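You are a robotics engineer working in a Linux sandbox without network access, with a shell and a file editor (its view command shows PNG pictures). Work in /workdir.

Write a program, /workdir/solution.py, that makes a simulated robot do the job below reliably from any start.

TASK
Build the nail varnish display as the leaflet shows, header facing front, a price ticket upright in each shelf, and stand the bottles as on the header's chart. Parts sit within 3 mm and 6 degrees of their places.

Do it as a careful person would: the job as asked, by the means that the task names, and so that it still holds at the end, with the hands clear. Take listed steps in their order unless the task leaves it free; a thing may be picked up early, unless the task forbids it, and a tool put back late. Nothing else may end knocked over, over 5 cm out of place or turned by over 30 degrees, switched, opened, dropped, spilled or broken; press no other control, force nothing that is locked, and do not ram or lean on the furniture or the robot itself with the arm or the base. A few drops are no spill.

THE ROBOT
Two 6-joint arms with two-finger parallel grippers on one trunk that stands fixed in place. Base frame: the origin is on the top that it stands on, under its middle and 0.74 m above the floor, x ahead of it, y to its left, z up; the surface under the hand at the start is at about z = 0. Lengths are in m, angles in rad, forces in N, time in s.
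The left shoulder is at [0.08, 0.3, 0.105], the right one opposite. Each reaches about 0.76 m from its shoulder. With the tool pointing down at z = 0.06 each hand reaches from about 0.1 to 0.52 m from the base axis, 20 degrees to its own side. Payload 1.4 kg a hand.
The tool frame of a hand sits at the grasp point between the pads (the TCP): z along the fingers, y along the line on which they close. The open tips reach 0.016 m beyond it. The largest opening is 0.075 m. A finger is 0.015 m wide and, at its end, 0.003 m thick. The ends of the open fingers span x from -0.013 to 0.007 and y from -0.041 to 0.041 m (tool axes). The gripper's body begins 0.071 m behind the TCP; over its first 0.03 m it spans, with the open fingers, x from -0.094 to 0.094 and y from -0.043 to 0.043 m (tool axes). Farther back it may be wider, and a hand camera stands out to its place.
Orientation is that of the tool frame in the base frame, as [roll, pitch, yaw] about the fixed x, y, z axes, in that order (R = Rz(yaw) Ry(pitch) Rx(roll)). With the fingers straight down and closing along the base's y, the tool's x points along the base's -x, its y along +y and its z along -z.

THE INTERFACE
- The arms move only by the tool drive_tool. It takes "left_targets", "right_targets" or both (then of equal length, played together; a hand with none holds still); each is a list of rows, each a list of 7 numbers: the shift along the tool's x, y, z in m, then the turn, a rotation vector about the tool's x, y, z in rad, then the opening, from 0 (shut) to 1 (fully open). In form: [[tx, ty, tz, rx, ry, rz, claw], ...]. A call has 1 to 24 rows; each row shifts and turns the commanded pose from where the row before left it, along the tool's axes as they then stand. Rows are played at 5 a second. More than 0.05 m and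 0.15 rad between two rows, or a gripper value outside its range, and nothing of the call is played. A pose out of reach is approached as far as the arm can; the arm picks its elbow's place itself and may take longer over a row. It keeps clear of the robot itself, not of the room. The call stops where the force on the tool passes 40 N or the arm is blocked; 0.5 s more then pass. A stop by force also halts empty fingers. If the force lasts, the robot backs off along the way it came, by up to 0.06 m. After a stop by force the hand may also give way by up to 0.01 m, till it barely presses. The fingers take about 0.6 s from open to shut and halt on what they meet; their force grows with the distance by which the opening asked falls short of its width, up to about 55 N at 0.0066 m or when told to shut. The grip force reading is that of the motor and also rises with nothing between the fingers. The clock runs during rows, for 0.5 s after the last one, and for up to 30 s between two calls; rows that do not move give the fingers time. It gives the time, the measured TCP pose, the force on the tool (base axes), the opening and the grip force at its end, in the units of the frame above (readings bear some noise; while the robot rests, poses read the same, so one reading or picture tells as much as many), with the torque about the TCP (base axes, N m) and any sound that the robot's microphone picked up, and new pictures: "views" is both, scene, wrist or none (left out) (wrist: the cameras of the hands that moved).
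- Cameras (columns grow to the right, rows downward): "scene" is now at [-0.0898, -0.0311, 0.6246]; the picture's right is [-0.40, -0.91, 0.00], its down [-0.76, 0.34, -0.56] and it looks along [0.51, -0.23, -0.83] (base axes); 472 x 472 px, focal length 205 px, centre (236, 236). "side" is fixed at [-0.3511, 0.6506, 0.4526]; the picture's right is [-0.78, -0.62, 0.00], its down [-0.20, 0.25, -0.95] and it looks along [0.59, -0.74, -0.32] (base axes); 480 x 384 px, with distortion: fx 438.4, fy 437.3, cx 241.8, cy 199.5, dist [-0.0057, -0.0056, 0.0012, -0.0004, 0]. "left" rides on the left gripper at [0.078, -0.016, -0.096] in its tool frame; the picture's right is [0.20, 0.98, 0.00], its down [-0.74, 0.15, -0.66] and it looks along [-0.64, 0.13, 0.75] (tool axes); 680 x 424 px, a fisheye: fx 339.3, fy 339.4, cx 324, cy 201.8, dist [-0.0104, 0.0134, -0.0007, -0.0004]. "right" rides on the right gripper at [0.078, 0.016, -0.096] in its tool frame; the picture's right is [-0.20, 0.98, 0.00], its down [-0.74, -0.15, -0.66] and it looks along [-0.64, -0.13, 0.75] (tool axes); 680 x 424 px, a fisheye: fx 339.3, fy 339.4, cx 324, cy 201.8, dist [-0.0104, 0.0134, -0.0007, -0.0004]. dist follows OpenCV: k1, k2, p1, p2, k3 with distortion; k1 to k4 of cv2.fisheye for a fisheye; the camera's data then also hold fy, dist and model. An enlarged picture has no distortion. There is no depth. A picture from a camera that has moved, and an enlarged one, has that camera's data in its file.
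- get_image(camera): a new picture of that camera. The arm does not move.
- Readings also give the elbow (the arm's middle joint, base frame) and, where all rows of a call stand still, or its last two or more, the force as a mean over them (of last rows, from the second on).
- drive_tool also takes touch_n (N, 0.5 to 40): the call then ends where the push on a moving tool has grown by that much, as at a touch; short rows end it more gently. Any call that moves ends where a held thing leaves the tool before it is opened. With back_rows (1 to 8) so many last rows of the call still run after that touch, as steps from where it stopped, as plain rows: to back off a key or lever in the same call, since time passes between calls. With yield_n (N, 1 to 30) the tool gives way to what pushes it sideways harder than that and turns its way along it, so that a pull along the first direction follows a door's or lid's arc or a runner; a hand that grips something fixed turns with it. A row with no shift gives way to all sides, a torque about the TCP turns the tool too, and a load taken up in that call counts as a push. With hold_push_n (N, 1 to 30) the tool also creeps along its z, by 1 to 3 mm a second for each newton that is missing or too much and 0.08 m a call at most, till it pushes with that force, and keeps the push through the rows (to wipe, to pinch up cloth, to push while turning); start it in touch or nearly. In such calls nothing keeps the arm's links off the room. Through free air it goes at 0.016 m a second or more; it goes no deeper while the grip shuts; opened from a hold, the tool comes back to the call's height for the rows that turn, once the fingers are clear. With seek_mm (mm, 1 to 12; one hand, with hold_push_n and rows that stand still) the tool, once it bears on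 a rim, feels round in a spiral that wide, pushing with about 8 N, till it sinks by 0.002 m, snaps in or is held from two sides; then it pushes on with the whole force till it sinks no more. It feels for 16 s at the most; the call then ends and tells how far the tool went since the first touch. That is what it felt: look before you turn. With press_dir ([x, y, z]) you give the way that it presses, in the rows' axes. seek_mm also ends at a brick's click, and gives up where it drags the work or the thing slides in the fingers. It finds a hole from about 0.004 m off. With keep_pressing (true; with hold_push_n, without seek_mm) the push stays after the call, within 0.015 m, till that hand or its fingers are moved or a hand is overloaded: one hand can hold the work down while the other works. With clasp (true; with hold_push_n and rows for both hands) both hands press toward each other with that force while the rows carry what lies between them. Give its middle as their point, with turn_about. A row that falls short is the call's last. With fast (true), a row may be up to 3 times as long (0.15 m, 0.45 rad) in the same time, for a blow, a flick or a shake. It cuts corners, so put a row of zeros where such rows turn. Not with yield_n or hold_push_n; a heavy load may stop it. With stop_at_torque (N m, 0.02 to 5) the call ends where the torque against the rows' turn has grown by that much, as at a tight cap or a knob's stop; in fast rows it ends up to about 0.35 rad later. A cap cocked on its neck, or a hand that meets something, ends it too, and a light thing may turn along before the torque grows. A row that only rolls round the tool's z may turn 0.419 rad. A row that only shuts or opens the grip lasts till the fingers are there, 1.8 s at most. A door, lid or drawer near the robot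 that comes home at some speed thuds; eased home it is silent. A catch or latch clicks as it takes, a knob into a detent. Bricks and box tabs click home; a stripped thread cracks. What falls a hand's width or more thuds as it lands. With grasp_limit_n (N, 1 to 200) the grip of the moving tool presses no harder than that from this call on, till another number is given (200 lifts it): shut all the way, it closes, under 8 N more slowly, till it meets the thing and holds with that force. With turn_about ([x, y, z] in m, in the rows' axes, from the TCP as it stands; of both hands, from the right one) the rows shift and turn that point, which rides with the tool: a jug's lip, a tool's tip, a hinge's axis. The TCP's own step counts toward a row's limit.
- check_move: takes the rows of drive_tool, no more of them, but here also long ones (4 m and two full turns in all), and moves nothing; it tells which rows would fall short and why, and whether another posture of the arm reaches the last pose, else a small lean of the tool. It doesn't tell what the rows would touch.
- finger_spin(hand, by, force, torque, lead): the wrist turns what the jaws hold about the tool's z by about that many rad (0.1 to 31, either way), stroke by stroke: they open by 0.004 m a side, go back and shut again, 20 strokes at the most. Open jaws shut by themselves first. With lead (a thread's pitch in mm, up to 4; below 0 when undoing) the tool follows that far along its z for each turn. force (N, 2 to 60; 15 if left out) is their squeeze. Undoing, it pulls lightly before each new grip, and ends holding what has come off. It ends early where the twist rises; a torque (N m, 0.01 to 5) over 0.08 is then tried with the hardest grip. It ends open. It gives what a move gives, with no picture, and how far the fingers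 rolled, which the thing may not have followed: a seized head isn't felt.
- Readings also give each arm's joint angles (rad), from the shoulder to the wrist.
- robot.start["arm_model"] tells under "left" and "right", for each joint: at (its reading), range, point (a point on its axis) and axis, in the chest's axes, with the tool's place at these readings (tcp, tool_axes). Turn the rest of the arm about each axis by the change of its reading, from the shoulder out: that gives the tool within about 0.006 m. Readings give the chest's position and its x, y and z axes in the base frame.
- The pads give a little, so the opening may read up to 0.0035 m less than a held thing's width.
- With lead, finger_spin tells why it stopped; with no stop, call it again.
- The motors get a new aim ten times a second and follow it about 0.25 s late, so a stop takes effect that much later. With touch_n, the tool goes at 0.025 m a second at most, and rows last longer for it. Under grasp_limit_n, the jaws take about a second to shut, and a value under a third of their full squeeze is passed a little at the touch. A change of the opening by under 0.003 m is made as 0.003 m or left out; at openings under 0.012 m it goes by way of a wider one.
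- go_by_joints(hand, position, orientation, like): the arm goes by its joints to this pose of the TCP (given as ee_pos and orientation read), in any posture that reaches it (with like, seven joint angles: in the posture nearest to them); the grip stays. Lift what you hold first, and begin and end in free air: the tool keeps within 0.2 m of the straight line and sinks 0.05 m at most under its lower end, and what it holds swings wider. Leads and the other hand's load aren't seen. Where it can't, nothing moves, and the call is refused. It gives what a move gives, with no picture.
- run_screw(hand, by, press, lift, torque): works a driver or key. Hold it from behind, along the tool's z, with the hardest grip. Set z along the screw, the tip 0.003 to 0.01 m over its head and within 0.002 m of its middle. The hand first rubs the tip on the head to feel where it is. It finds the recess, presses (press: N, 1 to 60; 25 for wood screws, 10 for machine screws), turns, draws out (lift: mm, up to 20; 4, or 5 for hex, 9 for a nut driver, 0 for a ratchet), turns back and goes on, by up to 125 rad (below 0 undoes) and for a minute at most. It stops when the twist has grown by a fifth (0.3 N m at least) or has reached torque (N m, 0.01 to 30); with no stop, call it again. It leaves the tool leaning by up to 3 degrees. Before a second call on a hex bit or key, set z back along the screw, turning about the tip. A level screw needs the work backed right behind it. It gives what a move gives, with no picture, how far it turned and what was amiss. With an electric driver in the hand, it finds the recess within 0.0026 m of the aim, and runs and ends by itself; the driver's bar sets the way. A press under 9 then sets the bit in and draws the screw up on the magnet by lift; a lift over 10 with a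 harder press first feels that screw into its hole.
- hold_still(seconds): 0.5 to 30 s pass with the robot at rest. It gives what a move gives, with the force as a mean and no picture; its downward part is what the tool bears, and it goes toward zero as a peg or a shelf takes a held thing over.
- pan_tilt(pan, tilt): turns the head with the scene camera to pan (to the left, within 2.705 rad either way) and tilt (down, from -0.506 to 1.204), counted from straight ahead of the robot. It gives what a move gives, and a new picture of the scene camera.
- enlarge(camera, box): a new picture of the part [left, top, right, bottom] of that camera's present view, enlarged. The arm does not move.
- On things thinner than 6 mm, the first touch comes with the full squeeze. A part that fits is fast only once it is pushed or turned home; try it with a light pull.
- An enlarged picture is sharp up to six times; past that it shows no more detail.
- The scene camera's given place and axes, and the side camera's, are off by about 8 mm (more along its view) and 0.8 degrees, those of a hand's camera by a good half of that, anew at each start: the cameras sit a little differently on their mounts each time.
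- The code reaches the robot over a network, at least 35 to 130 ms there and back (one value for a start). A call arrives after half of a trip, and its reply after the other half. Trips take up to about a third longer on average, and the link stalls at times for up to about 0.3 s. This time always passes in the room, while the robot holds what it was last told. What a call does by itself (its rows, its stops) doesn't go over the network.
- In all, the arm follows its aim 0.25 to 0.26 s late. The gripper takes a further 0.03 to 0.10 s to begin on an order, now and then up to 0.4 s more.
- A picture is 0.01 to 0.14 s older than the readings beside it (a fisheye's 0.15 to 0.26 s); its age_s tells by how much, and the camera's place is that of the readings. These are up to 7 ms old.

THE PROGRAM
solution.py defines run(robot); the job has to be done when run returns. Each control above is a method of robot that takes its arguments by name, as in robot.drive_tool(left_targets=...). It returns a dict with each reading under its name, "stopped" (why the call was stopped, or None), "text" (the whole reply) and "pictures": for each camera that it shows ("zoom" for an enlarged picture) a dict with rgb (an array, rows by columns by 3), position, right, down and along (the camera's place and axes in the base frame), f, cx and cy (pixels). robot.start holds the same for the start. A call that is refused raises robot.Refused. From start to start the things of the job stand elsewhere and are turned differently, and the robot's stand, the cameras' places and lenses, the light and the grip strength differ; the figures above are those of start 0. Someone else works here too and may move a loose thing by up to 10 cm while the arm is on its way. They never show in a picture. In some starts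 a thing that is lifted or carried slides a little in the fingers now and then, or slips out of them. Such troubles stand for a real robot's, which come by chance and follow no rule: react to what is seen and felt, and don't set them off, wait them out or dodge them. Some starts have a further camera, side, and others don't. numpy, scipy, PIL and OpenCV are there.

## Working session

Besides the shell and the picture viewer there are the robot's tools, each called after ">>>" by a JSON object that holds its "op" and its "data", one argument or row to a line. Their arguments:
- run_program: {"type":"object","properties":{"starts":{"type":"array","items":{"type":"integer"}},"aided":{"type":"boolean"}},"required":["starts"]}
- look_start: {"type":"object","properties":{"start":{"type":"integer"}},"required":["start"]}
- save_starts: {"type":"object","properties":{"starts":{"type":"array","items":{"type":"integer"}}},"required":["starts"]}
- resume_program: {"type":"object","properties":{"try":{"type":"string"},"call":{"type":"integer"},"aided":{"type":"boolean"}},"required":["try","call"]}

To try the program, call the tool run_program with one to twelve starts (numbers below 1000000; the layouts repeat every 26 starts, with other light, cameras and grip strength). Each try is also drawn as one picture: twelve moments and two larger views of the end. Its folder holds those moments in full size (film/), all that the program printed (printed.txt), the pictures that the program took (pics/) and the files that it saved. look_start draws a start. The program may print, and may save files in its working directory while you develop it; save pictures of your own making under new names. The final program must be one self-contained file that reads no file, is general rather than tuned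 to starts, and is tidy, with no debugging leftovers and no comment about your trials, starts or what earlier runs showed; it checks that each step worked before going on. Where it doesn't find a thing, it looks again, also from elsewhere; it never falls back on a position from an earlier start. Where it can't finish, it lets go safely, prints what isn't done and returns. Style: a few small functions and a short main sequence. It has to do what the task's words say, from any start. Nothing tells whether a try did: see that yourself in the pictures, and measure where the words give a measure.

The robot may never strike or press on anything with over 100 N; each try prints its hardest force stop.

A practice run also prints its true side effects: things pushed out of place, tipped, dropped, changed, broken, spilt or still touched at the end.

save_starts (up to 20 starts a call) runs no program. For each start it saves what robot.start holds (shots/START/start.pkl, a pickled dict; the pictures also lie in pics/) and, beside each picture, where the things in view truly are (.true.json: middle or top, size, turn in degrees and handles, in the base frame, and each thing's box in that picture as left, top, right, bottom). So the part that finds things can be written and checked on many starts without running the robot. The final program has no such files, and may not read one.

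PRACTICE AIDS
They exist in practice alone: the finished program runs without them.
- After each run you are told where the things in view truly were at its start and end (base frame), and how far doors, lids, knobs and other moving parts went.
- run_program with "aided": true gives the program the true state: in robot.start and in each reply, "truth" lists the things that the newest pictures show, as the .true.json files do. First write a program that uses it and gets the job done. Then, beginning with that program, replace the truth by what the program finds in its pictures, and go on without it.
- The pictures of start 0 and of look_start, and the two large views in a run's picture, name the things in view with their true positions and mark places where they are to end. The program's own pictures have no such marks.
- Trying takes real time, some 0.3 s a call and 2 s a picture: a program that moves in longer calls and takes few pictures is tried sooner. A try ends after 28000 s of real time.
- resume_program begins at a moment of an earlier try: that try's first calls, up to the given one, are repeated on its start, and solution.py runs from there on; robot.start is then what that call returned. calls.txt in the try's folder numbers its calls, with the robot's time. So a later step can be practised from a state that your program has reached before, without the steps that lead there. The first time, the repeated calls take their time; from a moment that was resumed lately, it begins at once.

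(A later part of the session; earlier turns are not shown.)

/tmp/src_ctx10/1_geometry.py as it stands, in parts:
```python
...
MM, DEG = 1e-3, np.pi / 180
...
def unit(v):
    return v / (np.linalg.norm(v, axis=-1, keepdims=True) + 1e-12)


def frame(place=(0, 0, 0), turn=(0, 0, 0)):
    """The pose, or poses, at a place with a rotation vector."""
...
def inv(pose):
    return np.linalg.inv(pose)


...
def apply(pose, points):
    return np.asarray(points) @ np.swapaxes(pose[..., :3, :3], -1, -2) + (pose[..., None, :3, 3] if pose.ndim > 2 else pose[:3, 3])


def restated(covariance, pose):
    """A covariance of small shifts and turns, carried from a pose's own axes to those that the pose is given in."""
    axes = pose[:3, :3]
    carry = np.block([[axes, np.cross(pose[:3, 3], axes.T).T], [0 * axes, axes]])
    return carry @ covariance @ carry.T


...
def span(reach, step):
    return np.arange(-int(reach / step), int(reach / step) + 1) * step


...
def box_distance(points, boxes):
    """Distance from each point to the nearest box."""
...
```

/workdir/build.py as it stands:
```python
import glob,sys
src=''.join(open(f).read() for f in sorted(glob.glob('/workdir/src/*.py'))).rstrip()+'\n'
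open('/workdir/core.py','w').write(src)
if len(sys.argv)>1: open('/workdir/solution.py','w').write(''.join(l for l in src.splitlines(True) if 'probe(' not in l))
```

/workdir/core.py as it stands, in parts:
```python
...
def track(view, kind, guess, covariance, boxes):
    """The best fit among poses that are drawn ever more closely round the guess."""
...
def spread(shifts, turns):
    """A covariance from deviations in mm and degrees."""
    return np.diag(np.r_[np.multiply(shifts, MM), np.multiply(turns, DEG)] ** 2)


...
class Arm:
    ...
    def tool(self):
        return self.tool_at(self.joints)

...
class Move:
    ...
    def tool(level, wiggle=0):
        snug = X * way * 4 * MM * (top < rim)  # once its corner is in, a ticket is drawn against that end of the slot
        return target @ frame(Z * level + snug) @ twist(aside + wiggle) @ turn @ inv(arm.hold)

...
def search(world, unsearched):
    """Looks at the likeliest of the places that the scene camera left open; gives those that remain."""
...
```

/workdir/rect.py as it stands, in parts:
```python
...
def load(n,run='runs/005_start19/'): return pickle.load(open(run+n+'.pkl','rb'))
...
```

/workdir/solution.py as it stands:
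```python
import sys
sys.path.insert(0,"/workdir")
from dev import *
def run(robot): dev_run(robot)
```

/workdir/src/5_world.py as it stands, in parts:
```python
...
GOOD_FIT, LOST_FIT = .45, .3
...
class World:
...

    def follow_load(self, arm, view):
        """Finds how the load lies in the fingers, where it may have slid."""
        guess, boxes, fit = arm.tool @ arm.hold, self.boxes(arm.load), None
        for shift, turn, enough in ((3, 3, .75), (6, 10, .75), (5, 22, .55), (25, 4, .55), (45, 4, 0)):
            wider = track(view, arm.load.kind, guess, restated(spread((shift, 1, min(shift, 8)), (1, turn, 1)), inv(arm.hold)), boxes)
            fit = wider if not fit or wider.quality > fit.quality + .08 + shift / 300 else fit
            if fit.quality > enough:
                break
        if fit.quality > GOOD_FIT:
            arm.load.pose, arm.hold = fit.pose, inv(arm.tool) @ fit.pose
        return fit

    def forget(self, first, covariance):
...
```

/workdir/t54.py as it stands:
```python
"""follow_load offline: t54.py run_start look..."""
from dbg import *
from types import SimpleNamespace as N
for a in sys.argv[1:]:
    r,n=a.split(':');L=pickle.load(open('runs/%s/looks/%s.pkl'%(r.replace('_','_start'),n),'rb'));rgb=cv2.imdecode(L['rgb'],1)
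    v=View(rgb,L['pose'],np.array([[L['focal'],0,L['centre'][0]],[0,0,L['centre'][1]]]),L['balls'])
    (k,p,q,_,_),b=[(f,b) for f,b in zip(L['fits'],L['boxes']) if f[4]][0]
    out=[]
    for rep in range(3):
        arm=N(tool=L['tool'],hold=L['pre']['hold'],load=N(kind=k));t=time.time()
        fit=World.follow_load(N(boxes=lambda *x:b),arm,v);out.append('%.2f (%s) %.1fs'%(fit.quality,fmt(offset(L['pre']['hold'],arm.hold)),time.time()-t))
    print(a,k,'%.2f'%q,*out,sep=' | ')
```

View /workdir/pics/a.png

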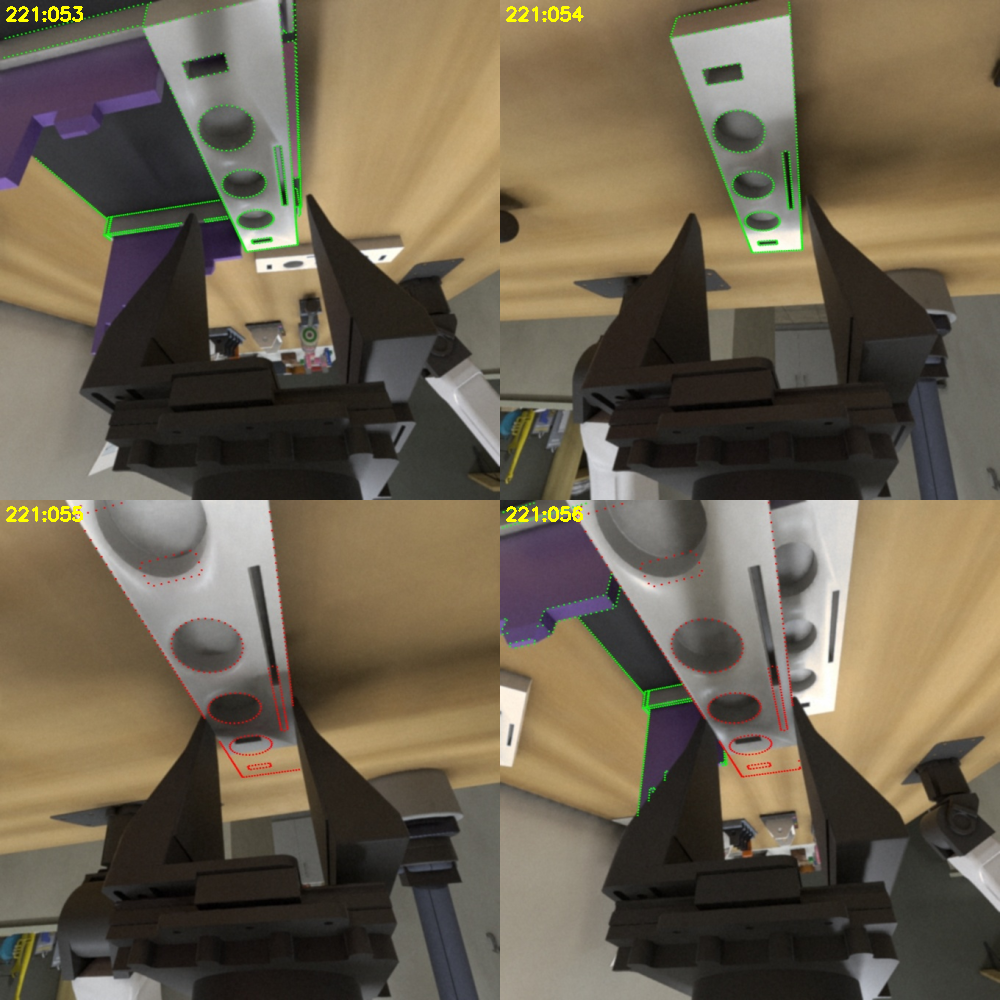

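```bash
cd /workdir && python3 - <<'E'
import glob,re,collections,numpy as np
Q=collections.defaultdict(list)
for f in sorted(glob.glob('runs/04[0-4]_*/log.txt')+glob.glob('runs/03[6-9]_*/log.txt')):
    for l in open(f):
        m=re.search(r' look (\d+).* (\w\w)\*:([\d.]+)/([\d.]+)',l)
        if m: Q[m[2]].append((float(m[3]),f[5:-8],m[1]))
for k,v in Q.items():
    q=np.array([x[0] for x in v]);print(k,len(q),np.percentile(q,[1,5,25,50,75]).round(2),(q<.45).sum(),(q<.55).sum(),collections.Counter(x[1] for x in v if x[0]<.55).most_common(8))
E
grep -h -E "not where it was|missed the|LOST [a-z]" runs/04[0-4]_*/log.txt runs/03[6-9]_*/log.txt | grep -c . ; grep -E "not where it was|missed the" runs/04[0-4]_*/log.txt runs/03[6-9]_*/log.txt | cut -c1-130
```

```text
ti 508 [0.47 0.52 0.68 0.74 0.8 ] 4 30 [('044_start220', 9), ('042_start217', 6), ('044_start217', 4), ('041_start213', 3), ('044_start224', 3), ('042_start220', 2), ('041_start212', 1), ('042_start229', 1)]
si 222 [0.38 0.51 0.76 0.82 0.88] 5 15 [('041_start215', 7), ('041_start211', 4), ('041_start213', 3), ('041_start212', 1)]
sh 323 [0.38 0.64 0.74 0.77 0.79] 9 10 [('044_start221', 10)]
he 338 [0.52 0.54 0.55 0.58 0.72] 0 58 [('042_start215', 45), ('041_start222', 3), ('042_start220', 3), ('042_start229', 2), ('044_start215', 2), ('041_start213', 1), ('042_start218', 1), ('044_start220', 1)]
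bo 686 [0.49 0.52 0.61 0.67 0.76] 0 56 [('042_start217', 12), ('041_start212', 5), ('044_start215', 5), ('044_start224', 5), ('042_start220', 4), ('042_start229', 4), ('041_start213', 3), ('042_start213', 3)]
64
runs/040_start205/log.txt: 474 1118 c694 TROUBLE in grab the ticket is not where it was
runs/040_start205/log.txt: 507 1151 c718 TROUBLE in grab the ticket is not where it was
runs/041_start208/log.txt: 631  563 c345 TROUBLE in grab the fingers missed the header
runs/041_start209/log.txt: 913  802 c486 TROUBLE in grab the ticket is not where it was
runs/041_start209/log.txt: 921  815 c493 TROUBLE in grab the ticket is not where it was
runs/041_start211/log.txt:1067  722 c421 TROUBLE in grab the fingers missed the header
runs/041_start211/log.txt:1092  754 c442 TROUBLE in grab the fingers missed the header
runs/041_start211/log.txt:1096  759 c447 TROUBLE in grab the header is not where it was
runs/041_start211/log.txt:1096  759 c447 PRINT Stopped: the header is not where it was
runs/041_start213/log.txt:2175  796 c486 TROUBLE in grab the ticket is not where it was
runs/041_start222/log.txt:1541 1139 c691 TROUBLE in grab the ticket is not where it was
runs/041_start229/log.txt: 801  431 c240 TROUBLE in grab the fingers missed the side
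runs/041_start229/log.txt:1037  731 c436 TROUBLE in grab the fingers missed the header
runs/041_start229/log.txt:1041  736 c441 TROUBLE in grab the header is not where it was
runs/041_start229/log.txt:1060  773 c464 TROUBLE in grab the fingers missed the header
runs/041_start229/log.txt:1080  810 c487 TROUBLE in grab the fingers missed the header
runs/041_start229/log.txt:1085  817 c492 TROUBLE in grab the header is not where it was
runs/041_start229/log.txt:1090  824 c497 TROUBLE in grab the header is not where it was
runs/041_start229/log.txt:1109  857 c518 TROUBLE in grab the fingers missed the header
runs/041_start229/log.txt:1109  857 c518 PRINT Stopped: the fingers missed the header
runs/042_start211/log.txt:1482 1041 c600 TROUBLE in grab the ticket is not where it was
runs/042_start211/log.txt:1487 1047 c605 TROUBLE in grab the ticket is not where it was
runs/042_start213/log.txt:1175  732 c448 TROUBLE in grab the ticket is not where it was
runs/042_start213/log.txt:1180  737 c453 TROUBLE in grab the ticket is not where it was
runs/042_start213/log.txt:1248  805 c502 TROUBLE in grab the ticket is not where it was
runs/042_start217/log.txt:1352 1026 c634 TROUBLE in grab the ticket is not where it was
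runs/042_start217/log.txt:1359 1040 c641 TROUBLE in grab the ticket is not where it was
runs/042_start217/log.txt:1434 1123 c694 TROUBLE in grab the ticket is not where it was
runs/042_start217/log.txt:1442 1136 c701 TROUBLE in grab the ticket is not where it was
runs/042_start218/log.txt: 620  537 c322 TROUBLE in grab the shelf is not where it was
runs/042_start229/log.txt:1054  678 c405 TROUBLE in grab the fingers missed the header
runs/042_start229/log.txt:1101  736 c446 TROUBLE in grab the fingers missed the header
runs/042_start229/log.txt:1204  853 c525 TROUBLE in grab the ticket is not where it was
runs/042_start229/log.txt:1294  940 c584 TROUBLE in grab the ticket is not where it was
runs/042_start229/log.txt:1380 1028 c645 TROUBLE in grab the ticket is not where it was
runs/044_start219/log.txt: 787  692 c393 TROUBLE in grab the ticket is not where it was
runs/044_start219/log.txt: 973  845 c489 TROUBLE in grab the ticket is not where it was
runs/044_start219/log.txt: 979  851 c494 TROUBLE in grab the ticket is not where it was
runs/044_start223/log.txt:1197  986 c423 TROUBLE in grab the shelf is not where it was
runs/044_start223/log.txt:1656 1470 c741 TROUBLE in grab the ticket is not where it was
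runs/044_start224/log.txt: 806  702 c438 TROUBLE in grab the ticket is not where it was
runs/044_start224/log.txt: 895  790 c494 TROUBLE in grab the ticket is not where it was
runs/044_start225/log.txt: 679  590 c355 TROUBLE in grab the header is not where it was
runs/044_start225/log.txt: 705  614 c376 TROUBLE in grab the header is not where it was
runs/037_start205/log.txt: 151  890 c559 TROUBLE in grab the ticket is not where it was
runs/037_start205/log.txt: 181  921 c586 TROUBLE in grab the ticket is not where it was
runs/038_start205/log.txt:  96  868 c549 TROUBLE in grab the ticket is not where it was
```

```bash
cd /workdir && cat src/6_planner.py
```

```text
# ---------------------------------------------------------------- paths

LEVERS = np.array([.4, .4, .3, .2, .15, .1])  # about how far each joint moves the hand, in m per rad


def clearance(world, arm, joints, gap, boxes, laden=False):
    """The least free space round the arm for each set of joints."""
    centres, radii = arm.balls(joints, gap, laden)
    inner, outer = centres[..., :INNER_BALLS - 5, :], centres[..., INNER_BALLS:, :]
    apart = (outer ** 2).sum(-1)[..., None] + (inner ** 2).sum(-1)[..., None, :] - 2 * outer @ np.swapaxes(inner, -1, -2)
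    own = ((np.sqrt(np.maximum(apart, 0)) - radii[:INNER_BALLS - 5]).min(-1) - radii[INNER_BALLS:]).min(-1) - 5 * MM
    centres, radii = centres[..., STAND_BALLS:, :], radii[STAND_BALLS:]
    free = np.minimum(world.room.clearance(arm, centres), centres[..., 2])
    low = centres[..., 2] - radii < (boxes[:, 2] + (abs(boxes[:, 12:]) * boxes[:, 3:6]).sum(1)).max(initial=0) + 50 * MM
    free[low] = np.minimum(free[low], box_distance(centres[low], boxes))
    return np.minimum((free - radii).min(-1), 4 * np.minimum(2 * own, arm.guard_room(joints)))


def travel_length(a, b):
    return np.linalg.norm((b - a) * LEVERS, axis=-1)


def between(a, b, step):
    return np.linspace(a, b, int(travel_length(a, b) / step) + 2)


def step_out(arm, joints, aim, room):
    """Of some steps from these joints, one that gains free space and, after that, leads toward the aim."""
    tool, size = arm.tool_at(joints), RANDOM.uniform(.02, .12)
    steps = np.vstack([arm.solve(np.array([raised(tool, size), backed(tool, size)])),
                       joints + size * unit(RANDOM.normal([0, -.5, 0, 0, 0, 0], 1, (14, 6))) / LEVERS])
    gains = np.minimum(room(steps), .06) - .15 * travel_length(steps, aim) - (arm.leeway(steps) < DEG)
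    return steps[np.argmax(gains + RANDOM.normal(0, 4 * MM, len(steps)))]


def way_out(arm, joints, room):
    """Joints a little above or behind these, where a straight way leads to more free space."""
    tool, sizes = arm.tool_at(joints), np.linspace(0, .05, 6)[:, None]
    tools = np.concatenate([raised(tool, sizes), backed(tool, sizes)])
    ways = np.linspace(joints, np.vstack([joints, arm.solve_leaning(tools, tools[:, :3, 3], 12 * DEG)]), 9)
    rooms = room(ways)
    passable = (rooms.min(0) > min(rooms[0, 0] - 2 * MM, 10 * MM)) & (arm.leeway(ways).min(0) >= min(DEG, arm.leeway(joints)) - 1e-6)
    return ways[-1, np.argmax(np.minimum(rooms[-1], 30 * MM) - travel_length(joints, ways[-1]) / 10 + passable)]


def route(world, arm, goal):
    """Corners of a way through joint space that keeps its distance from everything, as far as its ends allow."""
    def room(joints):
        return clearance(world, arm, joints, max(arm.gap, arm.opening), boxes, True)

    def joined(a, b):
        path = between(a, b, .5 * margin)
        needed = np.minimum(margin, (spare + travel_length(path[:, None], ends) * margin / .12).min(1))
        return ((arm.leeway(path) > min(0, arm.leeway(ends).min() - DEG)).all()
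                and all((room(path[k::4]) > needed[k::4]).all() for k in (1, 3, 0, 2) if k < len(path)))

    def shortened(chain):
        cut = next(k for k in range(len(chain) - 1, 0, -1) if k == 1 or joined(chain[0], chain[k]))
        return chain[:1] + (shortened(chain[cut:]) if cut < len(chain) - 1 else chain[-1:])

    boxes = world.boxes(arm.load)
    ends = np.array([way_out(arm, end, room) for end in (arm.aimed, goal)])
    spare = room(ends) - 2 * MM
    for margin in np.array([25, 18, 12, 8, 5]) * MM * (1 if arm.calibrated else 2.5):
        trees = [[[end]] for end in ends]  # chains of corners, grown from both ends
        for turn in range(100):
            own, other = trees[turn % 2], trees[1 - turn % 2]
            chain = own[int(len(own) * np.sqrt(RANDOM.random()))]
            if turn:
                chain = chain + [step_out(arm, chain[-1], other[-1][-1], room)]
                if not joined(*chain[-2:]):
                    continue
                own.append(chain)
            for link in sorted(other, key=lambda link: travel_length(link[-1], chain[-1]))[:2] + other[-1:]:
                if joined(chain[-1], link[-1]):
                    return [arm.aimed, *shortened((chain + link[::-1])[::-1 if turn % 2 else 1]), goal]
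    raise Trouble(f'no free way for the {arm.name} arm')


def travel(world, arm, goal):
    """Takes the arm to these joints: briskly in the open, slowly and without friction where it is tight."""
    for other in world.arms:
        if other is not arm and goal is not PARKED and abs(other.aimed - PARKED).max() > 12 * DEG:
            travel(world, other, PARKED)
    corners = route(world, arm, goal)
    path = np.vstack([between(a, b, 4 * MM)[:-1] for a, b in zip(corners, corners[1:])] + [goal])
    room = clearance(world, arm, path, max(arm.gap, arm.opening), world.boxes(arm.load), True)
    room = ndimage.minimum_filter1d(room, 9)
    tools = arm.tool_at(path)
    steps = abs(np.array([offset(a, b) for a, b in zip(tools, tools[1:])]))
    pace = np.clip(room[1:] / (50 * MM), .12, 1)
    rows = np.maximum(np.linalg.norm(steps[:, :3], axis=1) / .04, np.linalg.norm(steps[:, 3:], axis=1) / .125) / pace
    rows = np.r_[0, np.cumsum(np.maximum(rows, abs(np.diff(path, axis=0)).max(1) / .15))]
    picks = np.interp(np.linspace(0, rows[-1], int(rows[-1]) + 2)[1:], rows, np.arange(len(path)))
    arm.glide(np.array([np.interp(picks, np.arange(len(path)), joint) for joint in path.T]).T,
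              1. * (room[picks.astype(int)] < 18 * MM))


def viewpoints(world, arm, points, reach, subject=None):
    """Joints from which the hand's camera looks at the points from about that far, and how good each view is."""
    count, boxes = 4000, world.boxes(arm.load)
    tools = pointing(np.zeros(3), *(RANDOM.uniform(*limits, count) * DEG for limits in ((-180, 180), (-20, 70), (-45, 45))))
    sight = RANDOM.normal([-.42, 0, .9], [.06, .12, 0], (count, 3)) * reach * RANDOM.uniform(.85, 1.25, (count, 1))
    tools[:, :3, 3] = points.mean(0) - (tools[:, :3, :3] @ (LENS + sight)[..., None])[..., 0]
    joints, eyes = arm.solve(tools), (tools @ np.r_[LENS, 1])[:, :3]
    steep = unit(eyes - points.mean(0))[:, 2]
    chosen = np.flatnonzero((arm.leeway(joints) > 8 * DEG) & (steep > .42) & (tools[:, 2, 3] > .1))[:400]
    chosen = chosen[clearance(world, arm, joints[chosen], arm.gap, boxes, True) > (30 if arm.calibrated else 65) * MM][:80]
    boxes, (centres, radii), scores = world.boxes(arm.load, subject), arm.balls(joints[chosen], arm.gap), .3 * steep[chosen]
    for k, eye in enumerate(eyes[chosen]):
        scores[k] -= (behind_boxes(eye, points, boxes, 0) | behind_balls(eye, points, np.c_[centres[k], radii], 5 * MM)).mean()
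        scores[k] += min(.5, breadth(eye, subject.kind, subject.pose)) if subject else 0
    return joints[chosen], scores - .3 * abs(travel_length(joints[chosen], arm.joints) - .15)


# ---------------------------------------------------------------- grasps

CLEARING = 10  # the cost of putting a thing aside; a comfortable move costs about 1
EASY_SITE = 22
SWEEP = 22 * MM  # the room that the base needs beside its way
HARDEST_STEPS = [('header', 0), ('ticket', 0), ('side', 0), ('side', 1), ('bottle', 0), ('bottle', 2), ('ticket', 2), ('shelf', 2),
                 ('shelf', 0), ('bottle', 6), ('bottle', 8)]


def pinches(pads, headings, tilts, width, slack, cost=0):
    """Rows of pad point, heading, tilt, the part's width there, the fingers' opening and a cost."""
    return [(*np.multiply(pad, MM), heading * DEG, tilt * DEG, width * MM, (width + 2 * slack) * MM, cost)
            for pad in pads for heading in headings for tilt in tilts]


class Grasps:
    """The ways to hold a kind of part, and the turns that it may take at either end of a move.

    The part meets its seat's rim at the height rim and is clear of it at hover; it comes down from shy in front of it.
    The hand comes and goes over the length back.
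    """

    def __init__(self, kind, rows, rim, hover, back, shy=0, leans=(0,), play=0, yaws=(0,)):
        rows, shape = np.array(rows), SHAPES[kind]
        tools = backed(pointing(rows[:, :3], rows[:, 3], rows[:, 4]), 8 * MM)
        hand = np.vstack([hand_balls(1), hand_balls(-1)])
        fits = ((box_distance(apply(tools, hand[:, :3]), shape.boxes) > hand[:, 3] + 2 * MM).all(1)
                & (box_distance(apply(backed(tools, back * MM), FINGER_BALLS[:, :3]), shape.boxes) > FINGER_BALLS[:, 3] + 4 * MM).all(1))
        middle = np.average(shape.boxes[:, :2], 0, shape.boxes[:, 3:6].prod(1))
        costs = rows[:, 7] + np.linalg.norm(rows[:, :2] - middle, axis=1) / .08 + .3 * rows[:, 4] ** 2
        self.tools, self.widths, self.openings, self.costs = tools[fits], rows[fits, 5], rows[fits, 6], costs[fits]
        self.leans, self.yaws = grid(leans, yaws).T[..., None] * DEG
        self.play = play * DEG
        self.rim, self.hover, self.back, self.shy = np.array([rim, hover, back, shy]) * MM

    def turns(self, placing):
        """The part's turns for each grasp. It leans about its foot where it is placed, and about the pads where it is taken."""
        pivots = Z * (self.tools @ [0, 0, 8 * MM, 1])[:, 2:3] * (not placing)
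        return frame(turn=Z * self.yaws[:, None]) @ frame(pivots, X * self.leans[:, None]) @ frame(-pivots)

    def open_to(self, arm):
        """For an arm with a load, only the grasp that it has."""
        grasps = copy.copy(self)
        if arm.load:
            grasps.tools, grasps.widths, grasps.openings, grasps.costs = (np.array([value]) for value in (inv(arm.hold), *arm.pinch, 0))
        return grasps


GRASPS = {
    'base': Grasps('base', pinches(grid((-70, 70), (-25, 0, 25), [17]), (90, -90), (0, 15, 30), 14.4, 10), 0, 12, 35),
    'side': Grasps('side', pinches([(0, -5, 36), (0, 22, 56), (0, 45, 64)], (90, -90), range(-20, 70, 10), 5, 10), 18, 30, 45),
    'shelf': Grasps('shelf', pinches(grid((-40, -20, 0, 20, 40), [0], [12]), (0, 180), (-10, 0, 10), 43, 7)
                    + pinches(grid((-60, -40, -20, 0, 20, 40, 60), [0], [15]), (0, 180), (-25, 20, 30, 40), 43, 7, .1)
                    + pinches([(0, 6, 19)], (90, -90), (15, 25, 35, 42), 58, 7, 2), 11, 23, 28, 8, (-12, -6, 0, 6, 12)),
    'header': Grasps('header', pinches(grid((-68, -45, -22, 0, 22, 45, 68), [0], (45, 70, 95, 115)), (0, 180),
                                       range(-30, 110, 10), 3, 10), 20, 38, 56, 0, (-6, -3, 0, 3, 6), 3),
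    'ticket': Grasps('ticket', pinches(grid((-10, 0, 10), [0], [26]), (0, 180), range(-30, 60, 15), 2, 8.5)
                     + pinches([(0, 0, 26)], (90, -90), (0, 15, 30, 42), 50, 6, 3), 10, 22, 28, 0,
                     (-9, -4, 0, 4, 9), 9, (0, 180)),
    'bottle': Grasps('bottle', pinches([(0, 0, 52)], [0], (-15, 0, 15, 25, 35, 42, 48), 14.4, 8)
                     + pinches([(0, 0, 58)], [0], (-43, -36, -28, 55, 62), 14.4, 8, 1)
                     + pinches([(1, 0, 53)], [0], (-54, -50, -45), 14.4, 8, 2)
                     + pinches([(0, 0, 26)], [0], (-39, -32), 24, 6, 8), 10, 22, 32, 0,
                     (-15, 0, 15), 0, range(0, 360, 15))}


def approach(arm, kind, tools):
    """Joints before a grasp."""
    tools = backed(tools, GRASPS[kind].back)
    return arm.solve_leaning(tools, (tools @ [0, 0, 16 * MM, 1])[..., :3], 16 * DEG)


def lifted(arm, kind, poses, tools):
    """Joints with the part just picked up. It may lean as it rises, and it draws back from the arm's stand."""
    out = (poses - arm.stand)[..., :3, 3] * [1, 1, 0]
    shift = unit(out) * np.clip(.115 - np.linalg.norm(out, axis=-1, keepdims=True), 0, 14 * MM)
    shift += Z * (GRASPS[kind].hover if len(SHAPES[kind].holder) else 12 * MM)
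    return arm.solve_leaning(frame(shift) @ tools, poses[..., :3, 3] + shift, 10 * DEG)


def stations(arm, kind, poses, tools, placing):
    """Joints at a grasp, before it, and with the part above its place."""
    above = arm.solve(raised(tools, GRASPS[kind].hover)) if placing else lifted(arm, kind, poses, tools)
    return np.stack([arm.solve(tools), approach(arm, kind, tools), above])


def options(world, arm, kind, pose, placing, fixed, movable=NO_BOXES, wanted=True):
    """For each grasp of a part at this pose, its lowest cost and the turn of the part for that."""
    grasps, caution = GRASPS[kind].open_to(arm), 1 / (1 + world.setbacks)
    turns = grasps.turns(placing)
    tools = pose @ turns @ grasps.tools
    able = (arm.leeway(arm.solve(tools)) > 2 * DEG * caution) & wanted & ~(placing & (abs(grasps.leans) > grasps.play))
    costs = np.full(able.shape, np.inf)
    if able.any():
        joints, gaps = stations(arm, kind, pose, tools[able], placing), np.broadcast_to(grasps.openings, able.shape)[able]
        leeway, room = arm.leeway(joints).min(0), clearance(world, arm, joints, gaps, fixed).min(0)
        spare = clearance(world, arm, joints, gaps, movable).min(0) if len(movable) else room
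        tight = np.where(spare > np.minimum(room, 3 * MM) - 1e-6, 3 * MM / np.maximum(np.minimum(room, spare), MM), CLEARING)
        costs[able] = np.where((room > 1.5 * MM * caution) & (leeway > 2 * DEG * caution), tight + 3 * DEG / leeway, np.inf)
    costs += (grasps.leans / (6 * DEG)) ** 2 + grasps.costs / 2
    return costs.min(0), turns[costs.argmin(0), np.arange(costs.shape[1])]


def covered(kind, poses, things, margin):
    """Those of the things that a part at these poses would come too close to."""
    balls = SHAPES[kind].balls
    return [thing for thing in things if (box_distance(apply(poses, balls[:, :3]), thing.boxes) < balls[:, 3] + margin).any()]


def slide(start, target):
    """Poses of the base as it is drawn over the table to the target, and turned toward the end of the way."""
    shares = np.linspace(0, 1, 13)[:, None]
    places = start[:3, 3] + np.minimum(1, 1.4 * shares) * (target - start)[:3, 3]
    return frame(places, Z * (yaw_of(start) + shares ** 1.6 * offset(start, target)[5]))


class Move:
    """One arm's way to take a thing from a start to a target with one grasp; the cost is infinite where there is none."""

    def __init__(self, world, arm, thing, start, target):
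        self.arm, self.thing, self.start, self.target, self.seat = arm, thing, start, target, None
        movable, grasps = world.movable(thing), GRASPS[thing.kind].open_to(arm)
        boxes = world.boxes(thing, *movable), boxes_of_all(movable)
        costs, ends = options(world, arm, thing.kind, target, True, *boxes)
        picking, starts = (0, ends) if arm.load else options(world, arm, thing.kind, start, False, *boxes, costs < np.inf)
        costs += picking + RANDOM.uniform(0, .4 * min(world.setbacks, 5), len(costs))
        for pose in slide(start, target)[2:-1:2] if thing is world.base else []:
            costs += options(world, arm, 'base', pose, True, boxes[0], NO_BOXES, costs < np.inf)[0] / 5
        best = costs.argmin()
        self.cost = costs[best] + .5 * (abs(arm.aimed - PARKED).max() < 12 * DEG)
        self.grasp, self.opening, self.width = grasps.tools[best], grasps.openings[best], grasps.widths[best]
        self.first_turn, self.last_turn = starts[best], ends[best]

    def blockers(self, world):
        """The things to put aside first."""
        kind, movable = self.thing.kind, world.movable(self.thing)
        way = slide(self.start, self.target) if kind == 'base' else np.array([self.start @ self.first_turn, self.target @ self.last_turn])
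        centres, radii = self.arm.balls(stations(self.arm, kind, way, way @ self.grasp, False), self.opening)
        return (covered(kind, way[1:], movable, (SWEEP if kind == 'base' else 10 * MM))
                + [thing for thing in movable if (box_distance(centres, thing.boxes) < radii + 1.5 * MM).any()])


def best_move(world, things, target, start=None):
    arms = [arm for arm in world.arms if arm.load] or world.ready_arms
    moves = [Move(world, arm, thing, thing.pose if start is None else start, target) for arm in arms for thing in things]
    return min(moves, key=lambda move: move.cost)


def floor_room(world, kind, poses, boxes):
    """How far a part at each of these poses is from the boxes and from the room."""
    balls = SHAPES[kind].balls[::len(SHAPES[kind].balls) // 100 + 1]
    centres = apply(poses, balls[:, :3])
    return (np.min([box_distance(centres, boxes)] + [world.room.clearance(arm, centres) for arm in world.arms], 0) - balls[:, 3]).min(1)


def free_spots(world, kind, boxes, margin, count):
    """Random poses on the table that keep this far from the boxes and from the room."""
    poses = frame(RANDOM.uniform((.12, -.5, 0), (.5, .45, 0), (count, 3)), Z * RANDOM.uniform(-np.pi, np.pi, (count, 1)))
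    return poses[floor_room(world, kind, poses, boxes) > margin]


def relay(world, thing, target=None):
    """The best move to a free spot of the table from which the thing can go on to the target, or to a seat."""
    plate, target = SHAPES['base'].boxes[:1], world.site @ SEATS[thing.kind][1] if target is None else target
    boxes, found = np.vstack([world.boxes(thing), *(placed(plate, pose) for pose in slide(world.base.pose, world.site))]), []
    for spot in np.vstack([free_spots(world, thing.kind, boxes, margin, 800)[:100] for margin in (40 * MM, SWEEP + 3 * MM)]):
        if distance(spot, thing.pose) > .06 or abs(offset(spot, thing.pose)[5]) > .5 and thing.kind != 'bottle':
            move = best_move(world, [thing], spot)
            if move.cost < np.inf:
                found.append((move.cost + min(best_move(world, [thing], target, spot).cost, 3 * CLEARING), move))
        if sum(cost < 1.5 * CLEARING for cost, _ in found) > 5:
            break
    if not found:
        raise Trouble(f'no way to move the {thing.kind}')
    return min(found, key=lambda pair: pair[0])[1]


def unblocked(world, move):
    """This move, or one that takes something out of its way."""
    for _ in range(3):
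        for blocker in move.blockers(world)[:1]:
            move = relay(world, blocker)
    return move


def next_move(world, things, target, seat=None):
    """The move of one of the things to the target, or else a move that prepares it."""
    move = best_move(world, things, target)
    move.seat = seat
    if move.cost == np.inf and things[0] not in world.movable():
        raise Trouble(f'the {things[0].kind} cannot be brought to its place')
    return unblocked(world, move if move.cost < np.inf else relay(world, things[RANDOM.integers(len(things))], target))


def obstacles(world, site, kind, number):
    """What cannot be put aside when this step is due, if the display is built at this site."""
    before = STEPS[:STEPS.index((kind, number))]
    gone = [thing for other in {'base', kind, *dict(before)} for thing in world.of(other)]
    built = [placed(SHAPES[other].boxes, site @ SEATS[other][n]) for other, n in before]
    return np.vstack([world.boxes(*gone, *world.movable()), placed(SHAPES['base'].boxes, site), *built])


def pick_costs(world, thing, fixed, wanted=(True, True)):
    """The cost of taking a thing, for each arm and grasp."""
    return np.array([options(world, arm, thing.kind, thing.pose, False, fixed, NO_BOXES, some)[0]
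                     for arm, some in zip(world.ready_arms, wanted)])


def hemmed_in(world):
    """The loose things that will be much harder to take once the display stands beside them."""
    now = world.boxes(*world.movable())
    return [thing for thing in world.movable() if pick_costs(world, thing, now).min() + 3
            < pick_costs(world, thing, obstacles(world, world.site, thing.kind, 2)).min()]


def site_cost(world, site, picking, limit):
    """How awkward the job would be with the base at this site; the counting ends at the limit."""
    total = 0
    for kind, number in HARDEST_STEPS:
        fixed = obstacles(world, site, kind, number)
        placing = np.array([options(world, arm, kind, site @ SEATS[kind][number], True, fixed)[0] for arm in world.ready_arms])
        if kind in ('shelf', 'bottle'):
            costs = [min((picking[thing] + placing).min(), min(picking[thing].min(), 2) + placing.min() + 2) for thing in world.loose(kind)]
        else:
            costs = [(pick_costs(world, thing, fixed, picking[thing] + placing < np.inf) + placing).min() for thing in world.loose(kind)]
            costs += 2 * np.maximum(np.array(costs) - 2.5, 0)  # these parts cannot be put aside for a better grasp
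        total += min(np.mean(costs), 5 * CLEARING)
        if total > limit:
            break
    return total


def choose_site(world):
    """Where to build: where the base stands, unless the arms can work much better where it can be drawn to."""
    base, movable = world.base, world.movable()
    picking = {thing: pick_costs(world, thing, world.boxes(thing, *movable)) for thing in world.things}
    best, lowest, fixed, efforts = base.pose, site_cost(world, base.pose, picking, np.inf), world.boxes(base, *movable), []
    for site in free_spots(world, 'base', fixed, SWEEP, 6000) if lowest > EASY_SITE else []:
        way = slide(base.pose, site)
        room = floor_room(world, 'base', way, fixed)
        if (room > np.minimum(SWEEP, room[0] + np.arange(-1, 12) * 2 * MM)).all():
            effort = 4 + 2 * len(covered('base', way, movable, SWEEP)) + 15 * distance(site, base.pose) + abs(offset(base.pose, site)[5])
            efforts.append((effort, site))
    for effort, site in sorted(efforts, key=lambda pair: pair[0])[:500]:
        cost = effort + site_cost(world, site, picking, lowest - effort)
        if cost < lowest and best_move(world, [base], site).cost < np.inf:
            best, lowest = site, cost
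    return best
```

```bash
cd /workdir && python3 - <<'E'
from ed import *
span(W,'    def follow_load(self, arm, view):','        if fit.quality > GOOD_FIT:\n            arm.load.pose, arm.hold','''    def follow_load(self, arm, view):
        """Finds how the load lies in the fingers: it may have slid, or have been pushed along just before they shut."""
        kind, boxes, fit = arm.load.kind, self.boxes(arm.load), None
        searches = [(0, 3, 3, .75), (0, 6, 10, .75), (0, 5, 22, .52)] + [(aside, 7, 4, .65) for aside in (-20, 20, -40, 40, -60, 60)]
        for aside, shift, turn, enough in searches:
            guess = frame(unit(np.cross(arm.tool[:3, 1], Z)) * aside * MM) @ arm.tool @ arm.hold
            if not aside or box_distance(apply(inv(guess) @ arm.tool, [Z * 8 * MM]), SHAPES[kind].boxes)[0] < 5 * MM:
                wider = track(view, kind, guess, restated(spread((shift, 1, shift), (1, turn, 1)), inv(arm.hold)), boxes)
                fit = wider if not fit or wider.quality > fit.quality + (.2 if aside else .09) else fit
            if fit.quality > enough:
                break
''')
E
sed -n '/def follow_load/,/return fit/p' src/5_world.py; cat ed.py; cat src/1_geometry.py | sed -n 1,160p
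```

```text
    def follow_load(self, arm, view):
        """Finds how the load lies in the fingers: it may have slid, or have been pushed along just before they shut."""
        kind, boxes, fit = arm.load.kind, self.boxes(arm.load), None
        searches = [(0, 3, 3, .75), (0, 6, 10, .75), (0, 5, 22, .52)] + [(aside, 7, 4, .65) for aside in (-20, 20, -40, 40, -60, 60)]
        for aside, shift, turn, enough in searches:
            guess = frame(unit(np.cross(arm.tool[:3, 1], Z)) * aside * MM) @ arm.tool @ arm.hold
            if not aside or box_distance(apply(inv(guess) @ arm.tool, [Z * 8 * MM]), SHAPES[kind].boxes)[0] < 5 * MM:
                wider = track(view, kind, guess, restated(spread((shift, 1, shift), (1, turn, 1)), inv(arm.hold)), boxes)
                fit = wider if not fit or wider.quality > fit.quality + (.2 if aside else .09) else fit
            if fit.quality > enough:
                break
        if fit.quality > GOOD_FIT:
            arm.load.pose, arm.hold = fit.pose, inv(arm.tool) @ fit.pose
        return fit
def sub(f,a,b):
    s=open(f).read();assert s.count(a)==1,(f,a,s.count(a));open(f,'w').write(s.replace(a,b))
def span(f,a,b,new):
    s=open(f).read();i=s.index(a);j=s.index(b,i+1) if b else len(s);open(f,'w').write(s[:i]+new+s[j:])
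import glob
G,PA,V,A,W,P,K,J=sorted(glob.glob('/workdir/src/*.py'))
"""Builds the nail varnish display: sides, shelves, header, tickets, then the bottles.

Parts are found by fitting their known outlines to enlarged pictures. The display's base
also serves as the target on which arms and cameras are calibrated. Poses are 4x4 matrices
in the robot's base frame; the parts' drawings are in mm.
"""
import copy
import re
from contextlib import suppress

import cv2
import numpy as np
from scipy import ndimage
from scipy.linalg import block_diag
from scipy.optimize import least_squares, linear_sum_assignment
from scipy.spatial.transform import Rotation

MM, DEG = 1e-3, np.pi / 180
X, Y, Z = np.eye(3)
NO_BOXES = np.zeros((0, 15))
RANDOM = np.random.default_rng(0)


class Trouble(Exception):
    """A step did not work out; it may be tried again."""


# ---------------------------------------------------------------- geometry

def unit(v):
    return v / (np.linalg.norm(v, axis=-1, keepdims=True) + 1e-12)


def frame(place=(0, 0, 0), turn=(0, 0, 0)):
    """The pose, or poses, at a place with a rotation vector."""
    place, turn = np.broadcast_arrays(np.asarray(place, float), np.asarray(turn, float))
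    pose = np.zeros(place.shape[:-1] + (4, 4))
    pose[..., :3, :3] = Rotation.from_rotvec(turn.reshape(-1, 3).copy()).as_matrix().reshape(place.shape + (3,))
    pose[..., :3, 3], pose[..., 3, 3] = place, 1
    return pose


def twist(x):
    return frame(x[..., :3], x[..., 3:])


def inv(pose):
    return np.linalg.inv(pose)


def offset(a, b):
    """Shift and turn from pose a to pose b, in a's axes."""
    step = inv(a) @ b
    return np.r_[step[:3, 3], Rotation.from_matrix(step[:3, :3]).as_rotvec()]


def apply(pose, points):
    return np.asarray(points) @ np.swapaxes(pose[..., :3, :3], -1, -2) + (pose[..., None, :3, 3] if pose.ndim > 2 else pose[:3, 3])


def restated(covariance, pose):
    """A covariance of small shifts and turns, carried from a pose's own axes to those that the pose is given in."""
    axes = pose[:3, :3]
    carry = np.block([[axes, np.cross(pose[:3, 3], axes.T).T], [0 * axes, axes]])
    return carry @ covariance @ carry.T


def yaw_of(pose):
    return np.arctan2(pose[1, 0], pose[0, 0])


def distance(a, b):
    return np.linalg.norm(a[..., :3, 3] - b[..., :3, 3], axis=-1)


def raised(pose, height):
    return frame(Z * height) @ pose


def nudged(poses, change):
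    """Poses shifted and turned about their own places, along the axes that they are given in."""
    poses = poses.copy()
    poses[..., :3, :3], poses[..., :3, 3] = twist(change)[:3, :3] @ poses[..., :3, :3], poses[..., :3, 3] + change[:3]
    return poses


def backed(tool, way):
    return tool @ frame(-Z * way)


def grid(*axes):
    """All combinations of the given values, one to a row."""
    return np.stack(np.meshgrid(*axes, indexing='ij'), -1).reshape(-1, len(axes)).astype(float)


def span(reach, step):
    return np.arange(-int(reach / step), int(reach / step) + 1) * step


def pointing(places, heading, tilt, lean=0):
    """Tool poses: fingers down, tipped by tilt toward the heading and by lean sideways."""
    heading, tilt, lean = (np.asarray(a, float)[..., None] for a in (heading, tilt, lean))
    return frame(places, Z * heading) @ frame(turn=X * lean) @ frame(turn=Y * (np.pi - tilt))


def boxes_of(spans):
    """Boxes (rows of centre, half size and axes) from x0, x1, y0, y1, z0, z1 in mm."""
    spans = np.reshape(spans, (-1, 3, 2)) * MM
    return np.c_[spans.mean(2), abs(spans[..., 1] - spans[..., 0]) / 2, np.tile(np.eye(3).ravel(), (len(spans), 1))]


def placed(boxes, pose):
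    return np.c_[apply(pose, boxes[:, :3]), boxes[:, 3:6], (pose[:3, :3] @ boxes[:, 6:].reshape(-1, 3, 3)).reshape(-1, 9)]


def in_box_axes(points, boxes):
    """Points (..., 3) as seen from each box: (..., boxes, 3)."""
    axes = boxes[:, 6:].reshape(-1, 3, 3)
    local = points @ np.hstack(axes) - np.einsum('ki,kij->kj', boxes[:, :3], axes).ravel()
    return local.reshape(points.shape[:-1] + (len(boxes), 3))


def in_batches(function, points):
    """Applies a function to many points, some thousands at a time."""
    flat = points.reshape(-1, 3)
    return np.concatenate([function(some) for some in np.array_split(flat, len(flat) // 3000 + 1)]).reshape(points.shape[:-1])


def box_distance(points, boxes):
    """Distance from each point to the nearest box."""
    def measure(some):
        outside = np.maximum(abs(in_box_axes(some, boxes)) - boxes[:, 3:6], 0)
        return np.sqrt(np.einsum('...i,...i', outside, outside).min(-1))

    return in_batches(measure, points) if len(boxes) else np.ones(points.shape[:-1])


def behind_boxes(eye, points, boxes, grow):
    def hidden(some):
        start, half = in_box_axes(eye, boxes), boxes[:, 3:6] + grow
        ray = in_box_axes(some, boxes) - start + 1e-12
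        a, b = (-half - start) / ray, (half - start) / ray
        enter, leave = np.minimum(a, b).max(-1), np.maximum(a, b).min(-1)
        return ((enter < leave) & (enter < 1) & (leave > 0)).any(1)

    return in_batches(hidden, points) if len(boxes) else np.zeros(points.shape[:-1], bool)


def behind_balls(eye, points, balls, grow):
    """Balls are rows of centre and radius; those round the eye itself hide nothing."""
    def hidden(some):
        ray, centre = some - eye, balls[:, :3] - eye
        along, length = ray @ centre.T, (ray ** 2).sum(1)[:, None]
        share = np.clip(along / length, 0, 1)
        return ((centre ** 2).sum(1) - 2 * share * along + share ** 2 * length < (balls[:, 3] + grow) ** 2).any(1)

    balls = balls[np.linalg.norm(balls[:, :3] - eye, axis=1) > balls[:, 3] + 10 * MM]
    return in_batches(hidden, points)
```

```bash
cd /workdir && python3 build.py && OMP_NUM_THREADS=1 python3 t54.py 044_221:055 044_221:056 044_221:057 044_221:058 044_221:060 044_221:062 044_221:064 044_221:050 2>&1 | cut -c1-230
```

```text
044_221:055 | shelf | 0.37 | 0.78 (49.8 1.0 -0.7 -0.1 0.1 0.5) 0.5s | 0.78 (49.8 1.0 -0.7 -0.1 0.1 0.5) 0.6s | 0.78 (49.8 1.0 -0.7 -0.2 0.1 0.5) 0.6s
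044_221:056 | shelf | 0.38 | 0.80 (48.8 1.2 -0.7 -0.2 0.1 0.5) 0.7s | 0.80 (48.8 1.2 -0.7 -0.2 0.1 0.5) 0.6s | 0.80 (48.8 1.2 -0.7 -0.2 0.1 0.5) 0.6s
044_221:057 | shelf | 0.38 | 0.81 (48.9 1.0 -0.9 -0.3 0.1 0.5) 0.7s | 0.81 (48.9 1.0 -0.9 -0.3 0.1 0.5) 0.6s | 0.81 (48.9 1.0 -0.9 -0.3 0.1 0.5) 0.5s
044_221:058 | shelf | 0.45 | 0.83 (49.7 1.0 1.1 -0.4 -1.4 0.4) 0.7s | 0.83 (49.7 1.0 1.1 -0.4 -1.4 0.4) 0.6s | 0.83 (49.7 1.0 1.1 -0.4 -1.4 0.4) 0.4s
044_221:060 | shelf | 0.38 | 0.82 (49.6 1.1 2.8 -0.5 -3.0 0.3) 0.7s | 0.82 (49.6 1.1 2.8 -0.5 -3.0 0.3) 0.6s | 0.82 (49.6 1.1 2.8 -0.5 -3.0 0.3) 0.6s
044_221:062 | shelf | 0.35 | 0.77 (50.2 0.6 5.7 -0.5 -6.0 0.1) 0.7s | 0.77 (50.1 0.6 5.7 -0.5 -6.0 0.1) 0.4s | 0.77 (50.2 0.6 5.7 -0.4 -6.0 0.1) 0.6s
044_221:064 | shelf | 0.44 | 0.82 (50.3 0.6 6.1 -0.7 -6.7 -0.0) 0.7s | 0.82 (50.3 0.6 6.1 -0.7 -6.7 -0.0) 0.6s | 0.82 (50.3 0.6 6.1 -0.7 -6.7 -0.0) 0.6s
044_221:050 | shelf | 0.74 | 0.74 (-0.4 0.2 0.2 0.1 -0.0 -0.1) 0.4s | 0.74 (-0.4 0.2 0.2 0.1 -0.0 -0.1) 0.3s | 0.75 (-0.4 0.2 0.2 0.1 -0.0 -0.1) 0.3s
```

```bash
cd /workdir && python3 build.py && cat solution.py
```

```text
import sys
sys.path.insert(0,"/workdir")
from dev import *
def run(robot): dev_run(robot)
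```

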